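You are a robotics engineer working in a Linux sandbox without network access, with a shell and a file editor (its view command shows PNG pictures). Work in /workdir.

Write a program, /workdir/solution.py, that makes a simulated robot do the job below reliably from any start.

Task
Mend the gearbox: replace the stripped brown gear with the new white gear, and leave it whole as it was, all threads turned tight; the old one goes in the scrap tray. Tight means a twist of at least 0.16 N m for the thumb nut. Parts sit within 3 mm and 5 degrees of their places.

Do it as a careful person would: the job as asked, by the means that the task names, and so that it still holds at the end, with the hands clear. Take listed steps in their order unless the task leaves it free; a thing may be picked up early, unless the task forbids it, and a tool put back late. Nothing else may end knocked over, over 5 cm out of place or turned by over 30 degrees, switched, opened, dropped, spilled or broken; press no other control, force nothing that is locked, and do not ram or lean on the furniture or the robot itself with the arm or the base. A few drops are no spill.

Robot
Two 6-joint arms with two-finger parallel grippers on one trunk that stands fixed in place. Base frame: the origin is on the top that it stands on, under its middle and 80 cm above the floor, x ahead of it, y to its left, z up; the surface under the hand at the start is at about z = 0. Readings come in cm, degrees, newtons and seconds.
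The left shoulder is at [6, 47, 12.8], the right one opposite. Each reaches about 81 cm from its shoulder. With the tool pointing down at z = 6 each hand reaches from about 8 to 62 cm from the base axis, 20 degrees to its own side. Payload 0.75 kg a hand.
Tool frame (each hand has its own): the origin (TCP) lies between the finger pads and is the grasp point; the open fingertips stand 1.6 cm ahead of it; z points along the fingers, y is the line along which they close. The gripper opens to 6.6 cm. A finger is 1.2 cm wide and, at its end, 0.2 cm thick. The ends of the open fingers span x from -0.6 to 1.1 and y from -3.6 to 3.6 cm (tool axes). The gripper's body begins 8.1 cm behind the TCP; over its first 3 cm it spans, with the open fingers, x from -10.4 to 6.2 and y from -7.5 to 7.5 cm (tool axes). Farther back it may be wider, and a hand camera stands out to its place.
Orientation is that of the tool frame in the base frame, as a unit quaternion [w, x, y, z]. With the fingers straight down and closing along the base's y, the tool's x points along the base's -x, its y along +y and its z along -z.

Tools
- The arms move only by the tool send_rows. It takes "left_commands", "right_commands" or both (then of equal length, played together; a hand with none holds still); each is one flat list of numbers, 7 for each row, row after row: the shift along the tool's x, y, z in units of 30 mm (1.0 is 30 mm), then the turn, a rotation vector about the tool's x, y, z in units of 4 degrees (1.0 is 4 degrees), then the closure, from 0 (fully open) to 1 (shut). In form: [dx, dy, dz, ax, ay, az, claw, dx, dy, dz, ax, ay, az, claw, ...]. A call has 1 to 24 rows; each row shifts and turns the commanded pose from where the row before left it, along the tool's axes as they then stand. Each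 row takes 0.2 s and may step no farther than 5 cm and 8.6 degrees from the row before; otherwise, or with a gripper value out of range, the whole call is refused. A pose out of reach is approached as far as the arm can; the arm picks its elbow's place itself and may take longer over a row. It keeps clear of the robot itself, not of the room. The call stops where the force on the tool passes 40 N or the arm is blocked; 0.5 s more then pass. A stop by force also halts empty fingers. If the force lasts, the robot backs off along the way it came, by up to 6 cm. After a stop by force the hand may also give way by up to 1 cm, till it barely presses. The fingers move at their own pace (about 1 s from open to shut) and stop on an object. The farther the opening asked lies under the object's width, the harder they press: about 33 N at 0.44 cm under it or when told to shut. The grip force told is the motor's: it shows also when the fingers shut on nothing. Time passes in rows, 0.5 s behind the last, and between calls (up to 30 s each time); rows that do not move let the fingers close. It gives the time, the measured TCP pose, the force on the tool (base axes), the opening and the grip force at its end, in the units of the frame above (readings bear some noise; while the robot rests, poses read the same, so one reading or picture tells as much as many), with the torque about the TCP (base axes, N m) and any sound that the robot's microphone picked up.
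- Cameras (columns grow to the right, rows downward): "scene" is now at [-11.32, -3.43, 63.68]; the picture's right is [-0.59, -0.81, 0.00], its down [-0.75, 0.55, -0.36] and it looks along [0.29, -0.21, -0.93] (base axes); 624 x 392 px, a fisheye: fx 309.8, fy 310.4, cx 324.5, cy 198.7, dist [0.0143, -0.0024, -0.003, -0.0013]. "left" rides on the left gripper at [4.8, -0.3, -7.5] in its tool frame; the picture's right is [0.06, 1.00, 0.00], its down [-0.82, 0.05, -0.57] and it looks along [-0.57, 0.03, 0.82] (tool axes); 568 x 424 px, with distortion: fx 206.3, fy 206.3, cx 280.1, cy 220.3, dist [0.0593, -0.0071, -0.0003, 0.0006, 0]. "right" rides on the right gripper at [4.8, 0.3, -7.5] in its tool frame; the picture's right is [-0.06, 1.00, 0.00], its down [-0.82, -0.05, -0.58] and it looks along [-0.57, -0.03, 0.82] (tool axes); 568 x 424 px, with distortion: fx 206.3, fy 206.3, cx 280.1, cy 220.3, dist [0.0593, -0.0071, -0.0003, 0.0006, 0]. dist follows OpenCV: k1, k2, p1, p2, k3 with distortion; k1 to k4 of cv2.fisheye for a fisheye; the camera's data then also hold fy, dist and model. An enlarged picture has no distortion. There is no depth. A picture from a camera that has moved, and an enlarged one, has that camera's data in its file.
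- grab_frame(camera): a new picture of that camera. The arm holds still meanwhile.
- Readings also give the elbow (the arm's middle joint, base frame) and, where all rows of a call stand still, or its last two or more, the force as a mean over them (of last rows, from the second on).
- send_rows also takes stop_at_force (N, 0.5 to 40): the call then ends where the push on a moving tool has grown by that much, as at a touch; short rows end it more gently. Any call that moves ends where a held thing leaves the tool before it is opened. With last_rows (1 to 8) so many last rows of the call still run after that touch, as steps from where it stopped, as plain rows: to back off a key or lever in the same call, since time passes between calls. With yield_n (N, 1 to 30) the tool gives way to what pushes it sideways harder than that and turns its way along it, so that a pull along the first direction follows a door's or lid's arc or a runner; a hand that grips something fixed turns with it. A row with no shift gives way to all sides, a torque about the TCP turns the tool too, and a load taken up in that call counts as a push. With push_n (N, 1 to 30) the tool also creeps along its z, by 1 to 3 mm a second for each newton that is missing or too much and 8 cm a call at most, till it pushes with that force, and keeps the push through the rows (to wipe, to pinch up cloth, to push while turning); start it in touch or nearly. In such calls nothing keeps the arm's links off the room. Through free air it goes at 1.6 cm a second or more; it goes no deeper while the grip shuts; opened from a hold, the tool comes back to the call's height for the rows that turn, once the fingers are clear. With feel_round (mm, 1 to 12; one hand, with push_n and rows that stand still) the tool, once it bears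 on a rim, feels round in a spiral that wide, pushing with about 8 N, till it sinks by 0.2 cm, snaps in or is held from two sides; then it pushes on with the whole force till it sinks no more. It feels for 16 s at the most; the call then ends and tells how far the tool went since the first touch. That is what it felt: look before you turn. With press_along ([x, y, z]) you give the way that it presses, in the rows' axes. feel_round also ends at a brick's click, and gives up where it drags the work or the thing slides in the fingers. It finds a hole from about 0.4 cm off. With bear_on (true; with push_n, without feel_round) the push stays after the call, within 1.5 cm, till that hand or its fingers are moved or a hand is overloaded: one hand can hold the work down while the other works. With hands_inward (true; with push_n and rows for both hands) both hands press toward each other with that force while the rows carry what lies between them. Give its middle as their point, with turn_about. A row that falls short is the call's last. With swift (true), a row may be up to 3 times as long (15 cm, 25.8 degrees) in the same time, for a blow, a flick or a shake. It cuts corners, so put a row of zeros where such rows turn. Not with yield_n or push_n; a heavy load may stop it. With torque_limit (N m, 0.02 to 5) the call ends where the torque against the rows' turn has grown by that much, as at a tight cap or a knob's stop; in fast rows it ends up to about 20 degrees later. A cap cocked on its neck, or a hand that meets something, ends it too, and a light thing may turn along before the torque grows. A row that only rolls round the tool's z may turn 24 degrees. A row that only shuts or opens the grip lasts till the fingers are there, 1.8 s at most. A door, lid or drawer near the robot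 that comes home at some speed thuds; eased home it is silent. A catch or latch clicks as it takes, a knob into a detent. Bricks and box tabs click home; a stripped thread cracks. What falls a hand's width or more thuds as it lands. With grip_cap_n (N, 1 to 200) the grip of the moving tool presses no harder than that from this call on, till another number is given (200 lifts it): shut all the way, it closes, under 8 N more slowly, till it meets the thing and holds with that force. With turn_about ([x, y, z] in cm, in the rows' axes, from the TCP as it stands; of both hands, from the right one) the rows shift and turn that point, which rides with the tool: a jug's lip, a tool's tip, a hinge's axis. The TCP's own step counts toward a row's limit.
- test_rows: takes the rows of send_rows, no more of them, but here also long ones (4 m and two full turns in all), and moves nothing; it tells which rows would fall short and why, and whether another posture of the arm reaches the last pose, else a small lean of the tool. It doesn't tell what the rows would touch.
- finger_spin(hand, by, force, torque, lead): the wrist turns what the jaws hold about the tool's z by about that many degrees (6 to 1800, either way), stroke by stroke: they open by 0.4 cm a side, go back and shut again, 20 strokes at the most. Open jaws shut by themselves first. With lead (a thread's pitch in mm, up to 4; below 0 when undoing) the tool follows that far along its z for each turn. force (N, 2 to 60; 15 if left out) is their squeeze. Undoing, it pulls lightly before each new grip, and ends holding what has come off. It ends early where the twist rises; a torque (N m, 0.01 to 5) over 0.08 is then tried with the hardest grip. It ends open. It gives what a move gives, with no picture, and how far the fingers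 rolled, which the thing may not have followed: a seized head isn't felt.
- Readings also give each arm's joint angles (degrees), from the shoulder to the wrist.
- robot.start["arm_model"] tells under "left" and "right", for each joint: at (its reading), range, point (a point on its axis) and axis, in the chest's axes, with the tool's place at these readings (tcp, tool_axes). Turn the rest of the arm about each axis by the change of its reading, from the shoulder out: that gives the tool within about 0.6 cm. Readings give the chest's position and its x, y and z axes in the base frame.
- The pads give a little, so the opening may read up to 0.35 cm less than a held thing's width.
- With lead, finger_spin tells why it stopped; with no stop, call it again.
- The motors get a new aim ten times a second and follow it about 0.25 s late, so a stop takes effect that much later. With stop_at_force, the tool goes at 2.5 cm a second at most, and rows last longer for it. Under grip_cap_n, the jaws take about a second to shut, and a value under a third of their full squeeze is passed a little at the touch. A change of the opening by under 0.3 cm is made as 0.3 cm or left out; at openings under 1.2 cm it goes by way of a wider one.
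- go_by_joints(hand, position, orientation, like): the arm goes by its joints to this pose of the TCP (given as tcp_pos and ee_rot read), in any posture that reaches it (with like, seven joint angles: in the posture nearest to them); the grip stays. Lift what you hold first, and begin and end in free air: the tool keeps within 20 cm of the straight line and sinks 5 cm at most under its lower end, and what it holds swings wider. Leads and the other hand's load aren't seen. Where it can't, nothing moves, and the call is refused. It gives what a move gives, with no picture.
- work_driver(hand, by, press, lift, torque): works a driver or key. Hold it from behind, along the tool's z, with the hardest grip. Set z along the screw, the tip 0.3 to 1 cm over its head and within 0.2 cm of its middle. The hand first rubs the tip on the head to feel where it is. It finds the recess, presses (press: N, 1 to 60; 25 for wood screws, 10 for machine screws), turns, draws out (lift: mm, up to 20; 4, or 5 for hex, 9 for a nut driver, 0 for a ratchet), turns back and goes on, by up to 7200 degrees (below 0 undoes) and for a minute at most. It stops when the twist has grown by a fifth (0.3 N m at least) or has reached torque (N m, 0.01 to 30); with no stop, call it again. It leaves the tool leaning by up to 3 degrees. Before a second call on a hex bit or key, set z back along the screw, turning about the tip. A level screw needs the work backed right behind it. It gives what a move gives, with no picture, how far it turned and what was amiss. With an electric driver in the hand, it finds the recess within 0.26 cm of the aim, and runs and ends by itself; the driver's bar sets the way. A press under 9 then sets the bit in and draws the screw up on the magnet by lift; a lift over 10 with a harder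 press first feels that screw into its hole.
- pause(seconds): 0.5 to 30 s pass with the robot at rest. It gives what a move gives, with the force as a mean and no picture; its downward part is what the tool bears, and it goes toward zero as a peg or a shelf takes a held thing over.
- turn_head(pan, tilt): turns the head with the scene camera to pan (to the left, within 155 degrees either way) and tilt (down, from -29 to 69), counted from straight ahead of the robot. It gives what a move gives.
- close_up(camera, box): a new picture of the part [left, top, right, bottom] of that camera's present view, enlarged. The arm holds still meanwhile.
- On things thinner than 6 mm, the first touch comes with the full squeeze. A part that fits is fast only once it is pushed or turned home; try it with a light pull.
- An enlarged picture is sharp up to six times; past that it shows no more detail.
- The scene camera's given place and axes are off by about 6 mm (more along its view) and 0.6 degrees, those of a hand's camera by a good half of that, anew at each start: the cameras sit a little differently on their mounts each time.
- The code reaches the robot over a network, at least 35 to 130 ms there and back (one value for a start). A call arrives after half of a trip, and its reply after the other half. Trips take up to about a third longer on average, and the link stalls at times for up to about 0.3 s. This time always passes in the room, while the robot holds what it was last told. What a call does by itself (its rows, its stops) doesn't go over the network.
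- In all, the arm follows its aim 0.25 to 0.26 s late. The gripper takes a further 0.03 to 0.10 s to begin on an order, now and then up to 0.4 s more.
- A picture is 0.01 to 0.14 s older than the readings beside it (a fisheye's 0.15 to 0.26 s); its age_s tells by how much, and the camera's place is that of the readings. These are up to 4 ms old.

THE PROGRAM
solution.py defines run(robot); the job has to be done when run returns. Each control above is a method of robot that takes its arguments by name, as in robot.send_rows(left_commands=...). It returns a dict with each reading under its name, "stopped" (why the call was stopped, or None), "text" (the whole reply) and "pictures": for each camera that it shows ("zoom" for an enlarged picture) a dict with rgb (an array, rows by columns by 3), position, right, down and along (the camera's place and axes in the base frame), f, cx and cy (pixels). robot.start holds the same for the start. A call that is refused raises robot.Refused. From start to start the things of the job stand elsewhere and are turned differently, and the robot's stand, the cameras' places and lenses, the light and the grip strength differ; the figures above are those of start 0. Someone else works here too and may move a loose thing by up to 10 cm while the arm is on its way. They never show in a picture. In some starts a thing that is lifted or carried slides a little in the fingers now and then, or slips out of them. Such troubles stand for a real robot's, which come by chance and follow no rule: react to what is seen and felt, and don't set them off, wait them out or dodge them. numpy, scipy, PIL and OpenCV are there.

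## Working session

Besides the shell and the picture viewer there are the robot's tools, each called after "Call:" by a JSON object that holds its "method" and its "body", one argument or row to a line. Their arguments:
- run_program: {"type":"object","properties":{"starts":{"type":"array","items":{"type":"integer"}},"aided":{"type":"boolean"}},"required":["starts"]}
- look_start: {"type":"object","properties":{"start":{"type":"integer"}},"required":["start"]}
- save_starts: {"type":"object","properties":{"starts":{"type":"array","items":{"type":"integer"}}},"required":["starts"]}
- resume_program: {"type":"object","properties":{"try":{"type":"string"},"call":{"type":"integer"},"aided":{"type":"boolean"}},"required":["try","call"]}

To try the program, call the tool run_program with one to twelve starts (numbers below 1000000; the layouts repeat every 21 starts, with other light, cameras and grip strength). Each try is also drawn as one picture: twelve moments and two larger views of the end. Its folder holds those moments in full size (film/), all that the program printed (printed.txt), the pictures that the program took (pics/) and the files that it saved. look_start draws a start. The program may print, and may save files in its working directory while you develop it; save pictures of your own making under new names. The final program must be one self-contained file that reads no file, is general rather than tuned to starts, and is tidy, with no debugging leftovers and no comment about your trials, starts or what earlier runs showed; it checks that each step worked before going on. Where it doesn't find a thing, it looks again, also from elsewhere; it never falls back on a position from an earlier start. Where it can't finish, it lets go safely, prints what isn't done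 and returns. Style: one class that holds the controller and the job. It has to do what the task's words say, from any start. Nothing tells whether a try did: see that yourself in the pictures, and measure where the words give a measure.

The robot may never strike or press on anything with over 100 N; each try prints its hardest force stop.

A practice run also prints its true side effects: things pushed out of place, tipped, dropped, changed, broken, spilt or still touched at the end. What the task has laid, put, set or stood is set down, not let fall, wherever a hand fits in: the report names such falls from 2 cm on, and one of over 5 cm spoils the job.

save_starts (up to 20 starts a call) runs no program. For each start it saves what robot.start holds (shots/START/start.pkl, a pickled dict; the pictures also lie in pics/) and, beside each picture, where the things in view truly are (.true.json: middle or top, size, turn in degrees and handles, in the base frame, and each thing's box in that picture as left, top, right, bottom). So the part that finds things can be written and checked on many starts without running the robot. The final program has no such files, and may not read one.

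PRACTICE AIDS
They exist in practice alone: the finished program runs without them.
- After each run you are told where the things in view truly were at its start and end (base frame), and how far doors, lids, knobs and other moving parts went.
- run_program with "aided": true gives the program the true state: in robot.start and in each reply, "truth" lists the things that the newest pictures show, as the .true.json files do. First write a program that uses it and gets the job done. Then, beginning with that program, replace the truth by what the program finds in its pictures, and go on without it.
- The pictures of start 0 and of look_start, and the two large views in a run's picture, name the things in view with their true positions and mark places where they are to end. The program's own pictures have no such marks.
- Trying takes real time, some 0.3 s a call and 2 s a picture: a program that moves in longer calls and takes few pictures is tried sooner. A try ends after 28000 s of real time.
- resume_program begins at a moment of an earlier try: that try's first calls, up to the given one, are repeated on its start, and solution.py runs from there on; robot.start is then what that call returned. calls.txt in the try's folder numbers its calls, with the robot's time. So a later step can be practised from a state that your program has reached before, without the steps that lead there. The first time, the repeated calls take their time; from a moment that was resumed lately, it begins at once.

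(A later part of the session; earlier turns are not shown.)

```bash
cd /workdir; cat src/d_job.py
```

```text
    # ------------------------------------------------------------ handling

    def engage(self, *poses):
        """Readies the hand that best reaches these poses, with the other out of its way."""
        def strain(hand):
            reach = max(self.bearing(hand, pose)[0] for pose in poses)
            return reach - 8 * (hand not in self.parked and reach < 49)
        hand = min(SIDE, key=strain)
        for other in SIDE:
            if other != hand:
                self.park(other)
        if hand not in self.calibrated:
            self.calibrate(hand)
        return hand

    def calibrate(self, hand):
        """Finds the camera's true place on the hand from the fingers, seen over bare bench."""
        self.grip(hand, 6.6)
        for x, y, yaw in ((20, 28, 0), (20, 16, -60), (8, 20, -90)):
            spot = self.free_spot((0, 6), upright(x, y * SIDE[hand]), [hand])
            self.travel(hand, spot @ pointing_down(0, 0, 6, yaw * DEG * SIDE[hand]) @ upright(2))
            tips = carry(inv(self.pose[hand + " camera"]), [[2.5, 4.6, 1.6], [2.5, -4.6, 1.6], [-1, 0, -1.5]])
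            if all(self.measure(hand, self.picture(hand, box), "fingers", 0.85)
                   for box in (None, self.box_round(hand, tips))):
                self.calibrated.add(hand)
                return
        raise RuntimeError(f"the {hand} fingers aren't seen clearly")

    def along_gearbox(self, hand, x, height):
        """The gripping pose over the gearbox's middle line that rolls the wrist least."""
        options = [gripping(self.pose["gearbox"] @ upright(x), height, yaw) for yaw in (0, np.pi)]
        return min(options, key=lambda pose: abs(self.roll_at(hand, pose)))

    def inspect(self, hand, x):
        """Measures the gearbox from over the place x, first as a whole if it is ill known."""
        self.grip(hand, OPEN)
        slope = self.view(hand, "gearbox")[1]
        if (slope @ self.spread @ slope.T).diagonal()[:2].max() > 0.5 ** 2:
            self.travel(hand, self.along_gearbox(hand, x / 3, 14))
            self.see(hand, "gearbox")
        self.travel(hand, self.along_gearbox(hand, x, 10))
        self.see(hand, "gearbox")

    def clasp(self, hand, name):
        if not 1.9 < self.grip(hand, 0) < 2.6:
            raise RuntimeError(f"the fingers missed the {name}")

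    def take(self, hand, name):
        """Grips a part and notes how it sits between the fingers, which centre it."""
        self.clasp(hand, name)
        pose, tool = self.where(name), self.tool(hand)
        turn = wrap(yaw_of(tool) - yaw_of(pose))
        held = inv(tool) @ pose @ upright(yaw=turn - wrap(turn, THINGS[name]["period"]))
        held[1:3, 3] = 0, min(held[2, 3], THINGS[name]["hold"] + 0.3)
        self.pose[name], self.place[name] = held, hand
        self.doubt(name, [0.1, 0.04, 0.08], [0.5, 0.7, 1.5])

    def draw(self, hand, name):
        """Takes a part on the gearbox and draws it up off its pins; tells whether it came."""
        start, height = self.tool(hand), THINGS[name]["pins"] + 0.8 - self.where(name)[2, 3]
        self.take(hand, name)
        if self.ease(hand, upright(z=height) @ start, 0.25) < 0.6:
            return True
        self.go(hand, start, pace=0.3)
        self.place[name] = "gearbox"
        return False

    def lift_off(self, name):
        x, z = THINGS[name]["seat"]
        hand = self.engage(self.where(name))
        self.inspect(hand, x)
        if name == "brown gear":
            self.read_mesh(hand)
        goal = self.along_gearbox(hand, x, z + THINGS[name]["hold"])
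        self.settle(hand, upright(z=2) @ goal, 0.15)
        if self.ease(hand, goal, 0.4) < 0.3:
            self.settle(hand, goal, 0.1, 4)
        if not self.draw(hand, name):
            raise RuntimeError(f"the {name} doesn't come off")

    def read_mesh(self, hand):
        """Notes how the brown gear's teeth stand, for the white gear to go in the same way."""
        pic, view = self.picture(hand), self.view(hand, "gearbox")[0] @ upright(AXLES[1], 0, 2.3)
        turns = np.arange(-7.5, 7.5, 0.5) * DEG
        _, score, turn = search([(pic, view)], GEAR_FACE, (-0.1, -0.1, 0.1, 0.1), turns, 20)
        self.mesh = turn.flat[score.argmax()]

    def pick_up(self, hand, name, ways=None):
        """Takes a part from the bench; ways are the hand's turns against it to choose from."""
        hold = THINGS[name]["hold"]
        ways = ways or np.arange(24) * 15 * DEG
        goal = self.easiest(hand, [gripping(self.pose[name], hold, way) for way in ways], name)
        yaw = yaw_of(goal)

        def over(height):
            way = yaw - yaw_of(self.pose[name])
            return gripping(self.pose[name], hold + height, way - wrap(way, np.pi) * (name == "bar"))

        self.grip(hand, OPEN)
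        self.travel(hand, over(8))
        self.see(hand, name)
        self.go(hand, over(2.5), pace=1.5)
        self.see(hand, name)
        self.settle(hand, over(1.6), 0.15, 4)
        if self.ease(hand, over(0), 0.4) > 0.4:
            raise RuntimeError(f"the fingers meet something at the {name}")
        self.settle(hand, over(0), 0.1, 4)
        self.take(hand, name)

    def carrying(self, hand, pose, height=0.0):
        """The tool's pose that holds its part this high over the pose."""
        return upright(z=height) @ pose @ inv(self.pose[self.held(hand)])

    def set_down(self, hand, spot, place="table"):
        """Lowers the held part onto a spot of the bench or of the tray, and lets go."""
        name = self.held(hand)
        ways = (0, np.pi) if name == "bar" else np.arange(24) * 15 * DEG
        goal = self.easiest(hand, [self.carrying(hand, spot @ upright(yaw=way)) for way in ways], "tray" * (place == "tray"))
        spot = goal @ self.pose[name]
        self.travel(hand, upright(z=3) @ goal)
        self.sees(hand, name)
        if self.ease(hand, self.carrying(hand, spot, 0.6), 0.4) > 0.5 or self.ease(hand, self.carrying(hand, spot)) > 0.45:
            raise RuntimeError(f"the {name} meets something on its way down")
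        self.leave(name, place)
        self.grip(hand, OPEN)
        self.go(hand, upright(z=3) @ self.tool(hand), pace=1)
        self.see(hand, name)

    def put_aside(self, hand, hands=None):
        name = self.held(hand)
        self.set_down(hand, self.free_spot(THINGS[name]["span"], self.where(name), hands or [hand]))

    def fetch(self, name, target, ways=lambda hand: None):
        """Gets a part into a hand that reaches the target, by way of the bench's middle if need be."""
        hand = self.place[name]
        if hand not in SIDE:
            both = any(max(self.bearing(hand, pose)[0] for pose in (self.pose[name], target)) < REACH for hand in SIDE)
            hand = self.engage(self.pose[name], *[target] * both)
            self.pick_up(hand, name, ways(hand))
        if self.bearing(hand, target)[0] > REACH + 0.5:
            self.put_aside(hand, SIDE)
            hand = self.engage(target)
            self.pick_up(hand, name, ways(hand))
        return hand

    def seating(self, hand, name, height):
        """The tool's pose that holds its part over its seat, with its underside at this height."""
        seat, thing = self.pose["gearbox"] @ self.seat(name), THINGS[name]
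        way = yaw_of(self.along_gearbox(hand, thing["seat"][0], 0)) - yaw_of(seat)
        seat = seat @ upright(yaw=(way - wrap(way, thing["period"])) * (name != "bar"))
        return self.carrying(hand, seat, height - seat[2, 3])

    def thread_on(self, hand, name):
        """Brings the held part over its pins and eases it onto them."""
        top = THINGS[name]["pins"]
        for x, y in ((0, 0), (0, 0), (0.13, 0), (-0.13, 0), (0, 0.13), (0, -0.13)):
            self.travel(hand, self.seating(hand, name, CLEAR) @ upright(*THINGS[name]["aside"]))
            self.see(hand, "gearbox")
            self.go(hand, self.seating(hand, name, CLEAR), self.seating(hand, name, top + 0.6), pace=1)
            self.see(hand, name)
            self.settle(hand, self.seating(hand, name, top + 0.25) @ upright(x, y), 0.04, 10)
            if self.ease(hand, self.seating(hand, name, top - 0.55) @ upright(x, y), 0.12) < 0.3:
                return
        raise RuntimeError(f"the {name} doesn't go over its pins")

    def send_home(self, hand, name):
        """Lowers a part down its pins, turning or shifting it a little where it catches."""
        depth = THINGS[name]["seat"][1] - 0.05
        for k in (0, 1, -1, 2, -2, 3, -3, 4, -4):
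            nudge = upright(0.05 * np.sign(k), 0.03 * (k % 3 - 1) * (k != 0)) if name == "bar" else upright(yaw=k * 2.5 * DEG)
            goal = self.seating(hand, name, depth) @ upright(PAD) @ nudge @ upright(-PAD)
            if k:
                self.go(hand, upright(z=self.tool(hand)[2, 3] - goal[2, 3] + 0.05) @ goal, pace=0.3)
            if self.ease(hand, goal, 0.15) < 0.3:
                return
        raise RuntimeError(f"the {name} doesn't go home")

    # ------------------------------------------------------------ nuts

    def wind(self, hand, name, roll, climb=0.0, pace=21 * DEG, **options):
        """Rolls the wrist to this angle round a nut's axis, climbing meanwhile."""
        axis, path = self.where(name), [self.joints(hand)]
        yaw, turn = yaw_of(inv(axis) @ self.tool(hand)), roll - self.roll(hand)
        n = int(abs(turn) / pace) + 1
        for t in np.arange(1, n + 1) / n:
            path.append(self.inverse(hand, gripping(axis, NUT["hold"] + t * climb, yaw + t * turn), path[-1]))
        return self.follow(hand, path[1:], swift=True, **options)

    def grip_nut(self, hand, name, roll):
        """Opens, rolls the wrist to this angle and grips the nut on its stud."""
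        def centred():
            return gripping(self.where(name), NUT["hold"], yaw_of(inv(self.where(name)) @ self.tool(hand)))

        self.grip(hand, OPEN)
        self.settle(hand, centred(), 0.3, 3)
        self.wind(hand, name, roll)
        self.doubt("gearbox", [0.04, 0.04, 0], [0, 0, 0.2], afresh=False)
        self.look(hand, "gearbox")
        self.settle(hand, centred(), 0.08, 4)
        self.clasp(hand, name)

    def stroke(self, hand, name, roll, **options):
        """Turns the gripped nut, following its thread; tells whether the stroke ran to its end."""
        start = self.roll(hand)

        def rise_at(roll):
            return np.clip(self.rise[name] + PITCH * (roll - start) / (2 * np.pi), 0, THREAD)

        through = self.wind(hand, name, roll, rise_at(roll) - self.rise[name], **options)
        self.rise[name] = rise_at(self.roll(hand))
        if self.now[hand + "_grip_width"] < 1.9:
            raise RuntimeError(f"the fingers slid off the {name}")
        return through

    def unscrew(self, name):
        hand = self.engage(self.where(name))
        self.inspect(hand, THINGS[name]["seat"][0])
        for _ in range(12):
            self.grip_nut(hand, name, -ROLL)
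            self.stroke(hand, name, ROLL)
            if self.rise[name] > THREAD - 0.02 and self.draw(hand, name):
                return
        raise RuntimeError(f"the {name} doesn't come off")

    def screw_down(self, name):
        """Runs a nut down its stud; it is tight when a fresh grip meets the full twist at once."""
        hand = self.engage(self.where(name))
        self.inspect(hand, THINGS[name]["seat"][0])
        met = False
        for _ in range(14):
            self.grip_nut(hand, name, ROLL)
            if met and not self.stroke(hand, name, ROLL - 24 * DEG, pace=1.5 * DEG, torque_limit=TWIST):
                self.grip(hand, OPEN)
                return
            pace = 21 * DEG if self.rise[name] > PITCH else 7 * DEG
            met = not self.stroke(hand, name, -ROLL, pace=pace, torque_limit=0.8 * TWIST)
        raise RuntimeError(f"the {name} doesn't get tight")

    # ------------------------------------------------------------ the job

    def prepare(self, _):
        for hand in SIDE:
            self.withdraw(hand)
        self.survey()

    def take_off(self, name):
        if self.place[name] == "gearbox":
            (self.unscrew if name in NUTS else self.lift_off)(name)
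            self.put_aside(self.place[name])

    def scrap(self, name):
        if self.place[name] == "gearbox":
            self.lift_off(name)
        hand = self.fetch(name, self.pose["tray"])
        over = [self.carrying(hand, self.pose["tray"] @ upright(yaw=k * np.pi / 2), CLEAR + 3) for k in range(4)]
        self.travel(hand, self.easiest(hand, over, "tray") @ upright(-3))
        self.see(hand, "tray")
        self.set_down(hand, self.pose["tray"] @ upright(z=0.4), "tray")

    def fit(self, name):
        """Puts the white gear or the bar in its seat."""
        def ways(hand):
            def roll(way):
                return max(abs(self.roll_at(hand, self.pose[thing] @ upright(yaw=way))) for thing in (name, "gearbox"))
            return [min((0, np.pi), key=roll)] if name == "bar" else None

        if self.place[name] == "gearbox":
            self.lift_off(name)
        hand = self.fetch(name, self.pose["gearbox"] @ self.seat(name), ways)
        self.thread_on(hand, name)
        self.send_home(hand, name)
        self.place[name] = "gearbox"
        self.grip(hand, OPEN)

    def fasten(self, name):
        if self.place[name] != "gearbox":
            hand = self.fetch(name, self.pose["gearbox"] @ self.seat(name))
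            self.thread_on(hand, name)
            self.place[name] = "gearbox"
        self.screw_down(name)

    def finish(self, _):
        for hand in SIDE:
            self.park(hand)

    def recover(self):
        """Frees the hands and looks at the bench afresh."""
        for hand in SIDE:
            if not self.held(hand):
                self.grip(hand, OPEN)
        self.survey()
        for hand in SIDE:
            if self.held(hand):
                self.put_aside(hand)

    def attempt(self, step, name):
        """Does a step, recovering and repeating it where it fails; tells whether it got done."""
        for tries in range(5):
            try:
                if tries and step != self.prepare:
                    self.recover()
                step(name)
                return True
            except (RuntimeError, self.robot.Refused) as trouble:
                print(f"Trouble: {trouble}.")
        return False

    def run(self):
        steps = [(self.prepare, "parts"), *((self.take_off, name) for name in (*NUTS, "bar")),
                 (self.scrap, "brown gear"), (self.fit, "white gear"), (self.fit, "bar"),
                 *((self.fasten, name) for name in NUTS), (self.finish, "job")]
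        for i, (step, name) in enumerate(steps):
            if not self.attempt(step, name):
                print("Not done:", ", ".join(f"{step.__name__} {name}" for step, name in steps[i:]))
                self.attempt(self.finish, None)
                return
        print("The gearbox is mended.")
```

```bash
cd /workdir; cat dev/dbg2.py; cat dev/e13.py; cat dev/e12.py; ls runs | tail -20; ls dev
```

```text
import pickle, os, traceback, sys
np.set_printoptions(precision=2, suppress=True, linewidth=200)
LOG=open('dev.txt','w',buffering=1)
def note(*a,**k): __import__('builtins').print(*a,**k,file=LOG)
def print(*a,**k):
    note(*a)
    if not str(a[0]).endswith(tuple('0123456789')) : __import__('builtins').print(*a)
class Dev(Mender):
    log=[]; chatty=False
    def __init__(self,robot,state=None,later=None):
        self.ncall=0
        if state:
            self.robot=robot; self.now=dict(robot.start); d=pickle.load(open('/workdir/runs/'+state,'rb')); robot.start['pictures']=d.pop('pics'); self.__dict__.update(d)
            if later:
                d=pickle.load(open('/workdir/runs/'+later,'rb'))[0]; d.pop('now'); self.__dict__.update(d)
            self.__dict__.setdefault('found',set(THINGS))
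        else: super().__init__(robot)
    def keep(self,tag=''):
        d={k:v for k,v in self.__dict__.items() if k not in('robot','now')}; d['pics']=self.robot.start['pictures']
        pickle.dump(d,open('state_%d.pkl'%self.ncall,'wb')); note('KEPT',tag,self.ncall,'t',self.now['t'])
    def call(self,name,**k):
        r=super().call(name,**k); self.ncall+=1
        self.log.append((name,k,{a:b for a,b in r.items() if a!='pictures'}))
        extra=[l for l in r['text'].split('\n') if not l.startswith(('t:','left','right','chest','head','taken')) and 'times; it has' not in l]
        if r['stopped'] or extra: note('  >>',self.ncall,name,(' | '.join(extra) or r['stopped'])[:130])
        return r
    def state(self):
        d={k:v for k,v in self.__dict__.items() if k not in('robot','clearance')}; d['now']={k:v for k,v in self.now.items() if k!='pictures'}; return d
    def measure(self,hand,pic,name,*a):
        pickle.dump((self.state(),hand,pic,name),open('m_%03d.pkl'%self.ncall,'wb'))
        return super().measure(hand,pic,name,*a)
    def find(self,name,shots):
        f='f_%03d.pkl'%self.ncall
        if not os.path.exists(f): pickle.dump((self.state(),shots),open(f,'wb'))
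        r=super().find(name,shots); self.tr(name.split()[-1]); return r
    def fitted(self,pic,view,step,edges_seen,expected,name,share):
        view=view@motion(step); edges=edges_seen(view)
        note('[%d] %-10s n %3d share %.2f surprise %.1f'%(self.ncall,name,len(edges),share,np.sqrt(step@np.linalg.solve(expected,step))),step/np.repeat([1,DEG],3))
        im=np.ascontiguousarray(pic['rgb'][...,::-1]); im=cv2.resize(im,None,fx=1.5,fy=1.5,interpolation=cv2.INTER_CUBIC)
        for u in (project(pic,carry(view,edges[:,:3]))+.5)*1.5-.5: cv2.circle(im,(int(u[0]*16),int(u[1]*16)),18,(255,0,255),-1,cv2.LINE_AA,4)
        cv2.imwrite('fit_%03d_%s.jpg'%(self.ncall,name.replace(' ','_')),im)
    def ease(self,hand,goal,*a):
        n=self.ncall; r=super().ease(hand,goal,*a); m=self.tool(hand)[:3,3]-goal[:3,3]
        note('[%d] ease'%self.ncall,self.held(hand),'to z %.2f'%goal[2,3],'left',m,'calls',self.ncall-n,'F',self.now[hand+'_force']); return r
    def settle(self,hand,goal,within=.05,tries=8):
        n=self.ncall; super().settle(hand,goal,within,tries); m=self.tool(hand)[:3,3]-goal[:3,3]
        if within<.06 or self.chatty: note('[%d] settle'%self.ncall,m,'yaw %.2f'%(wrap(yaw_of(self.tool(hand))-yaw_of(goal))/DEG),'calls',self.ncall-n)
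    def stroke(self,hand,name,roll,**k):
        y=[(t['yaw'],t['centre'][2]) for t in self.now.get('truth',[]) if 'nut' in t['name'] and np.linalg.norm(t['centre'][:2]-self.where(name)[:2,3])<4]
        a=self.roll(hand)/DEG; r=super().stroke(hand,name,roll,**k)
        note('[%d] stroke'%self.ncall,name,'%.0f -> %.0f'%(a,self.roll(hand)/DEG),r,'rise %.2f'%self.rise[name],'w',self.now[hand+'_grip_width'],'T',self.now[hand+'_wrist_torque'][2],'F',self.now[hand+'_force'],'before',y); return r
    def tr(self,*names):
        for t in self.now.get('truth',[]):
            if any(n in t['name'] for n in names) and 'centre' in t: note('      truth',t['name'],t['centre'],t.get('yaw'),t.get('tilt'))
    def dump(self): pickle.dump(self.log,open('log.pkl','wb'))
    def attempt(self,step,name):
        note('=====',step.__name__,name); r=super().attempt(step,name); self.keep(step.__name__); return r
    def recover(self):
        self.keep('before recover'); super().recover()
def guarded(s,f):
    try: f()
    except Exception: traceback.print_exc(file=sys.stdout); traceback.print_exc(file=LOG); s.keep('failed')
    finally: s.dump()

class Dev2(Dev):
    def fit(self,name):
        if name=='white gear' and not getattr(self,'surveyed',0):
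            self.surveyed=1; self.survey()
        super().fit(name)
def run(robot):
    s=Dev2(robot); guarded(s,s.run)

def run(robot):
    s=Dev(robot,'018_start12/state_416.pkl','018_start12/m_429.pkl')
    def f():
        hand='left'; name=NUTS[1]; top=STUD_TOP
        s.doubt(name,0.1,[1,1,4])
        s.see(hand,'gearbox')
        for x,y in ((0,0),(.25,0),(0,-.3),(-.3,.2),(.5,.3),(0,0)):
            s.go(hand,s.seating(hand,name,top+.6),pace=1)
            s.look(hand,'gearbox'); s.see(hand,name)
            s.settle(hand,s.seating(hand,name,top+.25)@upright(x,y),.05,6)
            t=s.now['t']
            r=s.call('send_rows',left_commands=[0]*6+[1.0],push_n=8,feel_round=5)
            g=(inv(s.pose['gearbox'])@s.where(name))[:3,3]-[STUDS[1],0,0]
            print((x,y),'at',g,'dt %.1f'%(s.now['t']-t),s.now['left_force'],[l for l in r['text'].split('\n') if not l.startswith(('t:','left','right','chest','head','taken'))],r['stopped'],[k for k in r if not k.startswith(('left','right'))],'.')
            s.picture(hand); s.tr('nut','base'); s.lag[hand]*=0
            s.ease(hand,upright(z=1.5)@s.tool(hand))
    guarded(s,f)
008_start0
009_start0
010_start0
011_start0
012_start7
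013_start7
014_start0
014_start12
014_start7
014_start9
015_start9
016_start9
017_start9
018_start0
018_start12
018_start2
018_start3
018_start4
018_start7
019_start12
base.py
core.py
dbg.py
dbg2.py
e1.py
e10.py
e11.py
e12.py
e13.py
e2.py
e3.py
e4.py
e5.py
e6.py
e7.py
e8.py
e9.py
fit0.py
g1.py
g2.py
g3.py
g4.py
g5.py
kin.py
last.sh
mont.py
mounts.pkl
off.py
replay.py
res.pkl
s1.py
show.py
survey.pkl
t1.py
t2.py
t3.py
t4.py
t5.py
t6.py
t7.py
vis0.py
x.py
y.py
```

```bash
cd /workdir; cat runs/018_start0/dev.txt | head -230
```

```text
===== prepare parts
gearbox at [17.2 -9.2], match 0.52
      truth gearbox base [19.4, -9.4, 3.4] -101.0 0
tray at [  0.8 -21.6], match 0.75
white gear at [15.6 19. ], match 0.68
      truth gearbox base [19.4, -9.4, 3.4] -101.0 0
      truth white gear [15.1, 19.3, 1.2] 13.0 0
      truth stripped brown gear [19.7, -7.8, 3.5] -94.0 0
KEPT prepare 7 t 9.4
===== take_off first nut
[11] fingers    n  66 share 1.00 surprise 2.1 [ 0.    0.06 -0.63  0.05 -0.03 -0.11]
[12] fingers    n  66 share 0.98 surprise 1.3 [-0.01  0.01  0.01  0.06  0.01 -0.05]
[16] gearbox    n 222 share 0.91 surprise 2.6 [ 0.94  3.35 -0.06  0.25 -2.02  1.56]
[18] gearbox    n 212 share 0.87 surprise 0.9 [ 0.03 -0.14  0.04  0.1  -0.11  0.04]
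[22] gearbox    n 434 share 0.85 surprise 2.9 [-0.08 -0.02  0.15  0.01 -0.84  0.08]
[28] stroke first nut -164 -> 164 True rise 0.09 w 2.26 T -0.03 F [2.2, 6.4, 0.2] before [(-101.0, 6.4)]
[31] gearbox    n 431 share 0.83 surprise 0.7 [-0.    0.02 -0.    0.03 -0.04  0.13]
[33] stroke first nut -164 -> 163 True rise 0.18 w 2.22 T -0.04 F [1.0, 3.3, -0.8] before [(-136.0, 6.4)]
[36] gearbox    n 435 share 0.84 surprise 0.8 [-0.01 -0.   -0.02 -0.    0.06  0.02]
[38] stroke first nut -164 -> 164 True rise 0.27 w 2.22 T -0.03 F [3.7, 11.4, -0.3] before [(-170.0, 6.5)]
[41] gearbox    n 433 share 0.85 surprise 0.3 [-0.    0.01  0.01  0.01  0.01  0.04]
[45] stroke first nut -164 -> 163 True rise 0.36 w 2.22 T -0.03 F [3.5, 8.9, -0.4] before [(158.0, 6.6)]
[48] gearbox    n 438 share 0.88 surprise 0.5 [ 0.02 -0.02  0.01 -0.01 -0.03 -0.06]
[54] stroke first nut -163 -> 163 True rise 0.45 w 2.22 T -0.03 F [0.5, 4.0, 1.4] before [(126.0, 6.7)]
[57] gearbox    n 434 share 0.87 surprise 0.8 [ 0.02  0.01 -0.01 -0.02  0.04 -0.01]
[60] stroke first nut -164 -> 163 True rise 0.54 w 2.22 T -0.06 F [1.1, 5.3, 2.0] before [(94.0, 6.8)]
[63] gearbox    n 432 share 0.87 surprise 0.6 [-0.03 -0.01  0.02 -0.01  0.03  0.03]
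[66] stroke first nut -163 -> 163 True rise 0.60 w 2.26 T -0.01 F [2.1, 5.9, -0.7] before [(62.0, 6.9)]
[68] ease first nut to z 9.59 left [ 0.01 -0.16 -0.24] calls 1 F [1.3, -0.5, -1.4]
[71] first nut  n  66 share 0.61 surprise 1.1 [-0.02 -0.    0.09  0.01 -0.5   0.  ]
[72] ease first nut to z 2.39 left [-0.07  0.2   0.04] calls 1 F [0.2, 0.6, 1.5]
  >> 73 send_rows stopped in row 4 (right hand): the force on the tool changed by as much as was asked; the commanded pose now lies on the row's lin
[73] ease first nut to z 1.79 left [ 0.07 -0.05  0.04] calls 1 F [0.5, -0.9, 0.0]
[76] first nut  n  88 share 0.69 surprise 0.2 [ 0.01  0.04  0.03  0.04 -0.06  0.03]
KEPT take_off 76 t 120.8
===== take_off second nut
[80] gearbox    n 387 share 0.88 surprise 1.5 [ 0.19 -0.01 -0.13  0.04  0.07 -0.19]
[85] gearbox    n 193 share 0.88 surprise 2.1 [-0.2  -0.04  0.05  0.06  0.17  0.24]
[91] stroke second nut -163 -> 163 True rise 0.09 w 2.26 T -0.09 F [0.3, 0.4, 4.0] before [(-101.0, 6.4)]
[94] gearbox    n 195 share 0.87 surprise 0.6 [-0.01 -0.02 -0.02 -0.02 -0.04 -0.1 ]
[97] stroke second nut -164 -> 163 True rise 0.18 w 2.26 T -0.04 F [1.4, 3.4, 0.2] before [(-136.0, 6.4)]
[100] gearbox    n 195 share 0.86 surprise 0.3 [ 0.   -0.01 -0.01  0.01 -0.03  0.05]
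[102] stroke second nut -164 -> 163 True rise 0.27 w 2.22 T -0.05 F [0.4, 1.6, 2.6] before [(-170.0, 6.5)]
[105] gearbox    n 194 share 0.87 surprise 0.3 [ 0.02 -0.01  0.    0.   -0.01  0.01]
[107] stroke second nut -163 -> 163 True rise 0.36 w 2.22 T -0.07 F [0.5, 3.3, -0.8] before [(157.0, 6.6)]
[110] gearbox    n 195 share 0.87 surprise 0.5 [ 0.01  0.03 -0.    0.01 -0.01 -0.08]
[112] stroke second nut -164 -> 163 True rise 0.45 w 2.22 T -0.09 F [1.4, 4.4, -0.6] before [(123.0, 6.7)]
[115] gearbox    n 200 share 0.89 surprise 0.4 [-0.03 -0.01  0.01  0.01  0.04 -0.01]
[117] stroke second nut -164 -> 163 True rise 0.54 w 2.22 T -0.07 F [2.2, 3.5, 2.1] before [(91.0, 6.8)]
[120] gearbox    n 198 share 0.85 surprise 0.4 [ 0.01  0.02 -0.    0.02  0.    0.01]
[123] stroke second nut -163 -> 163 True rise 0.60 w 2.26 T -0.02 F [0.6, 3.3, -0.7] before [(59.0, 6.9)]
[125] ease second nut to z 9.59 left [-0.05 -0.17  0.05] calls 1 F [-0.4, -0.7, -3.0]
[129] second nut n  66 share 0.53 surprise 1.5 [-0.01  0.    0.13  0.02 -0.35  0.  ]
[130] second nut n  67 share 0.64 surprise 1.1 [ 0.21 -0.02 -0.08 -0.28 -4.52 -0.02]
[131] ease second nut to z 2.55 left [-0.1   0.03 -0.13] calls 1 F [-1.7, -2.8, 0.1]
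[132] ease second nut to z 1.95 left [0.11 0.03 0.18] calls 1 F [-0.1, 0.1, 1.3]
[135] second nut n  88 share 0.70 surprise 1.0 [-0.35  0.06  0.02 -0.03 -0.01 -0.01]
KEPT take_off 135 t 217.8
===== take_off bar
[139] gearbox    n 245 share 0.98 surprise 0.9 [ 0.21  0.04 -0.05 -0.07 -0.15 -0.16]
[142] ease None to z 6.68 left [-0.08 -0.11 -0.03] calls 1 F [-0.2, 0.8, 1.4]
[146] ease bar to z 9.42 left [ 0.03 -0.14 -0.54] calls 1 F [0.7, -1.1, -3.3]
[150] bar        n 129 share 0.85 surprise 0.5 [-0.04  0.02 -0.   -0.03 -0.06 -0.07]
[151] ease bar to z 2.33 left [-0.07  0.07  0.01] calls 1 F [0.0, 0.4, 1.8]
[152] ease bar to z 1.73 left [-0.12  0.02  0.07] calls 1 F [-1.1, -0.4, 5.1]
[155] bar        n 151 share 1.00 surprise 0.2 [-0.03 -0.    0.03  0.04  0.09  0.04]
KEPT take_off 155 t 242.5
===== scrap brown gear
[159] gearbox    n 187 share 0.83 surprise 0.5 [ 0.04 -0.   -0.07  0.   -0.02  0.08]
[162] ease None to z 5.20 left [ 0.13 -0.04  0.08] calls 1 F [0.9, 0.5, 1.3]
[166] ease brown gear to z 9.14 left [-0.08 -0.   -0.48] calls 1 F [-1.3, 0.4, -3.6]
[169] tray       n  55 share 0.98 surprise 1.2 [ 0.1  -0.96 -0.08 -0.06 -0.12  0.58]
[172] brown gear n  98 share 0.91 surprise 1.3 [ 0.09 -0.02  0.07  0.07 -0.02  0.15]
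[173] ease brown gear to z 3.78 left [-0.02  0.12  0.06] calls 1 F [0.6, 0.5, 1.3]
  >> 174 send_rows stopped in row 4 (right hand): the force on the tool changed by as much as was asked; the commanded pose now lies on the row's lin
[174] ease brown gear to z 3.18 left [-0.09  0.06  0.13] calls 1 F [-0.2, 0.9, 1.1]
[177] brown gear n 141 share 0.72 surprise 0.9 [-0.04  0.01  0.13 -0.08 -0.16  0.18]
KEPT scrap 177 t 270.2
===== fit white gear
gearbox at [19.6 -9.6], match 0.62
      truth gearbox base [19.4, -9.4, 3.4] -101.0 0
tray at [  0.8 -21.6], match 0.52
bar at [ 28.3 -22.2], match 0.84
      truth bearing bar [27.9, -22.0, 0.4] -92.0 0
first nut at [  9.1 -12.1], match 0.72
      truth thumb nut [8.6, -11.9, 0.7] -116.0 0
      truth thumb nut [16.0, -25.6, 0.7] -144.0 0
second nut at [ 16.5 -25.8], match 0.67
      truth thumb nut [8.6, -11.9, 0.7] -116.0 0
      truth thumb nut [16.0, -25.6, 0.7] -144.0 0
white gear at [15.6 19. ], match 0.68
      truth gearbox base [19.4, -9.4, 3.4] -101.0 0
      truth white gear [15.1, 19.3, 1.2] 13.0 0
      truth stripped brown gear [-0.1, -21.6, 1.6] -75.0 0
[187] fingers    n  66 share 1.00 surprise 1.2 [ 0.07 -0.04 -0.01 -0.17  0.01  0.23]
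[188] fingers    n  66 share 1.00 surprise 2.2 [-0.01  0.01  0.02 -0.22 -0.01  0.26]
[192] white gear n 152 share 0.99 surprise 1.1 [-0.7  -0.22 -0.09 -0.83  0.12  2.72]
[194] white gear n 143 share 0.97 surprise 0.9 [-0.05  0.01 -0.01 -0.25 -0.23 -0.15]
[196] ease None to z 2.90 left [ 0.1  -0.03 -0.07] calls 1 F [-1.0, -0.1, 2.1]
[205] white gear n 100 share 0.56 surprise 0.8 [-0.01  0.01 -0.04  0.01  0.51  0.19]
[206] ease white gear to z 3.47 left [ 0.05 -0.06  0.05] calls 1 F [0.2, -0.5, 1.7]
[207] ease white gear to z 2.87 left [ 0.05  0.   -0.01] calls 1 F [0.1, -1.2, 2.1]
[210] white gear n 144 share 0.98 surprise 0.2 [-0.02 -0.01 -0.05  0.03  0.01  0.11]
[215] white gear n 151 share 0.99 surprise 2.0 [-0.52 -1.07 -0.14 -0.19 -0.03  1.25]
[217] white gear n 147 share 0.96 surprise 1.0 [-0.06  0.04  0.05  0.07 -0.07  0.09]
[219] ease None to z 2.90 left [ 0.02 -0.09  0.  ] calls 1 F [-0.5, 0.6, 1.0]
[223] gearbox    n  89 share 0.73 surprise 0.3 [ 0.01 -0.09 -0.05 -0.01 -0.02  0.46]
[225] white gear n  89 share 0.96 surprise 0.4 [-0.01 -0.01  0.   -0.14  0.18  0.02]
[235] settle [0.03 0.17 0.03] yaw -0.06 calls 10
  >> 236 send_rows stopped in row 7 (right hand): the force on the tool changed by as much as was asked; the commanded pose now lies on the row's lin
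  >> 237 send_rows stopped in row 4 (right hand): the force on the tool changed by as much as was asked; the commanded pose now lies on the row's lin
[237] ease white gear to z 7.69 left [-0.08 -0.12  0.59] calls 2 F [0.3, -0.5, 0.3]
[240] gearbox    n  94 share 0.94 surprise 2.4 [-0.54 -0.01  0.03  0.01  0.69 -0.05]
[242] white gear n  89 share 0.99 surprise 0.2 [ 0.    0.    0.   -0.01 -0.06  0.01]
[252] settle [ 0.02 -0.06  0.08] yaw -0.09 calls 10
[253] ease white gear to z 7.69 left [0.04 0.19 0.45] calls 1 F [0.0, 0.3, 5.0]
[256] gearbox    n  84 share 0.68 surprise 1.9 [ 0.45  0.01 -0.07 -0.   -0.65  0.02]
[258] white gear n  90 share 0.98 surprise 0.3 [-0.   -0.   -0.   -0.01  0.09 -0.03]
[268] settle [-0.01 -0.03 -0.09] yaw 0.28 calls 10
  >> 269 send_rows stopped in row 5 (right hand): the force on the tool changed by as much as was asked; the commanded pose now lies on the row's lin
[269] ease white gear to z 7.69 left [0.04 0.08 0.62] calls 1 F [0.0, 1.5, 0.7]
[272] gearbox    n  91 share 0.74 surprise 0.8 [ 0.16 -0.    0.03 -0.03 -0.18 -0.  ]
[274] white gear n  90 share 0.98 surprise 0.2 [-0.   -0.   -0.   -0.01  0.06 -0.02]
[284] settle [0.07 0.12 0.06] yaw -0.05 calls 10
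  >> 285 send_rows stopped in row 6 (right hand): the force on the tool changed by as much as was asked; the commanded pose now lies on the row's lin
  >> 286 send_rows stopped in row 4 (right hand): the force on the tool changed by as much as was asked; the commanded pose now lies on the row's lin
[286] ease white gear to z 7.69 left [-0.06 -0.05  0.6 ] calls 2 F [0.0, -0.6, -0.4]
[289] gearbox    n  95 share 0.91 surprise 2.7 [-0.62 -0.03  0.04  0.03  0.82  0.03]
[291] white gear n  90 share 0.98 surprise 0.3 [ 0.    0.   -0.   -0.   -0.08  0.04]
[301] settle [0.08 0.08 0.06] yaw -0.14 calls 10
[302] ease white gear to z 7.69 left [ 0.15  0.07 -0.14] calls 1 F [0.8, 1.1, 1.7]
[303] ease white gear to z 4.99 left [0.02 0.08 0.4 ] calls 1 F [1.6, 2.7, 3.9]
[305] ease white gear to z 4.99 left [0.02 0.07 0.13] calls 1 F [2.1, 5.5, 2.9]
KEPT fit 306 t 417.2
===== fit bar
[310] bar        n 152 share 1.00 surprise 0.7 [-0.24 -0.11 -0.11 -0.14 -0.26  1.21]
[312] bar        n 150 share 0.99 surprise 0.7 [-0.05  0.01  0.08  0.08 -0.07  0.07]
[314] ease None to z 1.78 left [-0.13  0.01 -0.04] calls 1 F [0.1, 0.8, 2.0]
[322] gearbox    n  66 share 1.00 surprise 0.7 [-0.11  0.01 -0.04 -0.12  0.04  0.13]
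[324] bar        n 130 share 0.99 surprise 0.7 [-0.04  0.    0.05 -0.   -0.22 -0.1 ]
[326] settle [-0.01  0.01 -0.07] yaw -0.09 calls 2
[327] ease bar to z 8.03 left [ 0.01 -0.02 -0.25] calls 1 F [0.0, 2.1, 1.6]
[328] ease bar to z 6.53 left [0.04 0.02 0.23] calls 1 F [0.7, 0.7, 1.5]
KEPT fit 329 t 442.7
===== fasten first nut
[333] first nut  n  88 share 0.83 surprise 0.5 [-0.    0.13 -0.05 -0.09 -0.15  0.06]
[335] first nut  n  88 share 0.62 surprise 0.8 [ 0.03 -0.02  0.08  0.11 -0.29 -0.09]
[337] ease None to z 1.85 left [ 0.   -0.02  0.01] calls 1 F [-0.3, 1.0, 3.0]
[341] gearbox    n 125 share 0.91 surprise 1.2 [ 0.18  0.04  0.02  0.37 -0.38 -0.08]
[343] first nut  n  66 share 0.61 surprise 0.8 [ 0.01 -0.    0.07  0.02 -0.05  0.  ]
[353] settle [-0.01 -0.14 -0.08] yaw 0.03 calls 10
[354] ease first nut to z 8.09 left [0.08 0.01 0.41] calls 1 F [-0.1, 2.1, 1.9]
[357] gearbox    n 130 share 0.92 surprise 0.5 [ 0.03 -0.    0.05  0.07 -0.07 -0.05]
[359] first nut  n  66 share 0.61 surprise 0.3 [-0.01  0.    0.02  0.04  0.09 -0.  ]
[366] settle [0.01 0.02 0.09] yaw -0.17 calls 7
  >> 367 send_rows stopped in row 8 (right hand): the force on the tool changed by as much as was asked; the commanded pose now lies on the row's lin
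[368] ease first nut to z 8.07 left [0.01 0.02 0.3 ] calls 2 F [2.1, 2.1, 2.5]
[372] gearbox    n 215 share 0.90 surprise 1.1 [-0.06 -0.03  0.01 -0.12 -0.08 -0.23]
[377] gearbox    n 252 share 0.89 surprise 2.3 [-0.15 -0.02 -0.02 -0.02 -0.02 -0.3 ]
[383] stroke first nut 164 -> -163 True rise 0.51 w 2.26 T 0.07 F [2.8, 5.9, 1.3] before [(-132.0, 7.0)]
[386] gearbox    n 249 share 0.88 surprise 0.6 [-0.   -0.01  0.01  0.01  0.03  0.15]
[390] stroke first nut 163 -> -163 True rise 0.42 w 2.26 T 0.11 F [2.7, 6.9, -1.7] before [(-100.0, 6.9)]
[393] gearbox    n 249 share 0.87 surprise 0.9 [-0.07  0.02 -0.    0.01  0.09  0.01]
[399] stroke first nut 163 -> -163 True rise 0.33 w 2.26 T 0.1 F [0.9, 5.2, -0.1] before [(-66.0, 6.8)]
[404] gearbox    n 246 share 0.87 surprise 0.8 [ 0.07  0.04 -0.01  0.03 -0.1   0.06]
[409] stroke first nut 163 -> -163 True rise 0.24 w 2.26 T 0.02 F [2.4, 3.9, -0.2] before [(-32.0, 6.7)]
[412] gearbox    n 252 share 0.86 surprise 0.7 [ 0.02 -0.05  0.01 -0.   -0.06 -0.02]
[418] stroke first nut 163 -> -163 True rise 0.15 w 2.22 T 0.06 F [2.4, 5.4, 1.1] before [(3.0, 6.6)]
[421] gearbox    n 246 share 0.84 surprise 0.3 [-0.02  0.03  0.01  0.03  0.02  0.03]
[427] stroke first nut 163 -> -164 True rise 0.06 w 2.22 T 0.07 F [-0.8, -0.5, 1.3] before [(37.0, 6.5)]
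[430] gearbox    n 251 share 0.84 surprise 0.5 [-0.    0.02 -0.01 -0.03 -0.   -0.09]
  >> 433 send_rows stopped in row 18 (right hand): the torque grew by the amount asked; the commanded pose is now the measured one
[433] stroke first nut 164 -> -123 False rise 0.00 w 2.22 T -0.25 F [0.4, 1.9, 2.8] before [(70.0, 6.4)]
[436] gearbox    n 252 share 0.85 surprise 0.5 [-0.02 -0.03  0.   -0.02 -0.   -0.05]
  >> 442 send_rows stopped in row 4 (right hand): the torque grew by the amount asked; the commanded pose is now the measured one
[442] stroke first nut 163 -> 159 False rise 0.00 w 2.26 T -0.21 F [1.3, 2.9, 2.4] before [(142.0, 6.3)]
KEPT fasten 443 t 597.4
===== fasten second nut
[448] second nut n  88 share 0.76 surprise 0.6 [-0.1   0.2  -0.11 -0.    0.05  0.04]
[450] second nut n  88 share 0.55 surprise 1.0 [ 0.02 -0.06  0.08  0.06 -0.24 -0.11]
[451] second nut n  88 share 0.66 surprise 1.0 [ 0.01 -0.07  0.1   0.03 -0.37 -0.01]
[453] ease None to z 1.85 left [ 0.01  0.11 -0.15] calls 1 F [-0.1, 0.8, 1.6]
[460] gearbox    n 305 share 0.84 surprise 1.4 [ 0.38 -0.12 -0.18 -0.27 -0.52  0.25]
[462] second nut n  67 share 0.63 surprise 0.3 [ 0.   -0.01 -0.01  0.01 -0.19  0.  ]
[472] settle [ 0.03  0.04 -0.08] yaw 0.11 calls 10
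[473] ease second nut to z 8.21 left [-0.01  0.04  0.08] calls 1 F [1.1, 1.8, 2.4]
[477] gearbox    n 451 share 0.87 surprise 0.6 [-0.05 -0.03 -0.03 -0.03 -0.01  0.01]
[482] gearbox    n 188 share 0.87 surprise 2.6 [-0.2   0.09  0.02  0.06  0.18 -0.38]
[485] stroke second nut 164 -> -162 True rise 0.51 w 2.22 T 0.1 F [-0.6, 0.6, 2.2] before [(-123.0, 7.0)]
[488] gearbox    n 194 share 0.87 surprise 0.4 [-0.03  0.02  0.02  0.01  0.05 -0.09]
[493] stroke second nut 163 -> -164 True rise 0.42 w 2.22 T 0.06 F [0.6, 3.4, -0.3] before [(-88.0, 6.9)]
[496] gearbox    n 193 share 0.86 surprise 0.2 [-0.02 -0.    0.02  0.    0.05  0.  ]
[501] stroke second nut 163 -> -163 True rise 0.33 w 2.22 T 0.1 F [0.9, 2.1, -0.3] before [(-55.0, 6.8)]
[504] gearbox    n 196 share 0.83 surprise 0.6 [ 0.02 -0.03 -0.   -0.01 -0.04 -0.06]
[508] stroke second nut 163 -> -163 True rise 0.24 w 2.22 T 0.05 F [0.9, 3.2, 0.0] before [(-22.0, 6.7)]
[511] gearbox    n 195 share 0.85 surprise 0.4 [-0.01  0.02  0.   -0.   -0.    0.04]
[515] stroke second nut 163 -> -162 True rise 0.15 w 2.26 T 0.06 F [-0.1, 4.3, 3.2] before [(10.0, 6.6)]
[518] gearbox    n 191 share 0.83 surprise 0.4 [ 0.03  0.01 -0.02 -0.   -0.05  0.  ]
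[522] stroke second nut 162 -> -163 True rise 0.06 w 2.26 T 0.06 F [1.9, 4.4, 0.4] before [(43.0, 6.5)]
[525] gearbox    n 190 share 0.84 surprise 0.5 [ 0.02  0.01 -0.   -0.01 -0.01  0.08]
  >> 528 send_rows stopped in row 15 (right hand): the torque grew by the amount asked; the commanded pose is now the measured one
[528] stroke second nut 164 -> -94 False rise 0.00 w 2.22 T -0.28 F [-0.4, 0.0, -0.9] before [(77.0, 6.4)]
[531] gearbox    n 190 share 0.86 surprise 0.4 [-0.03 -0.01  0.   -0.02  0.01  0.01]
  >> 534 send_rows stopped in row 3 (right hand): the torque grew by the amount asked; the commanded pose is now the measured one
[534] stroke second nut 164 -> 162 False rise 0.00 w 2.26 T -0.16 F [0.6, 0.4, 0.9] before [(-165.0, 6.3)]
KEPT fasten 535 t 729.9
===== finish job
KEPT finish 538 t 739.4
The gearbox is mended.
```

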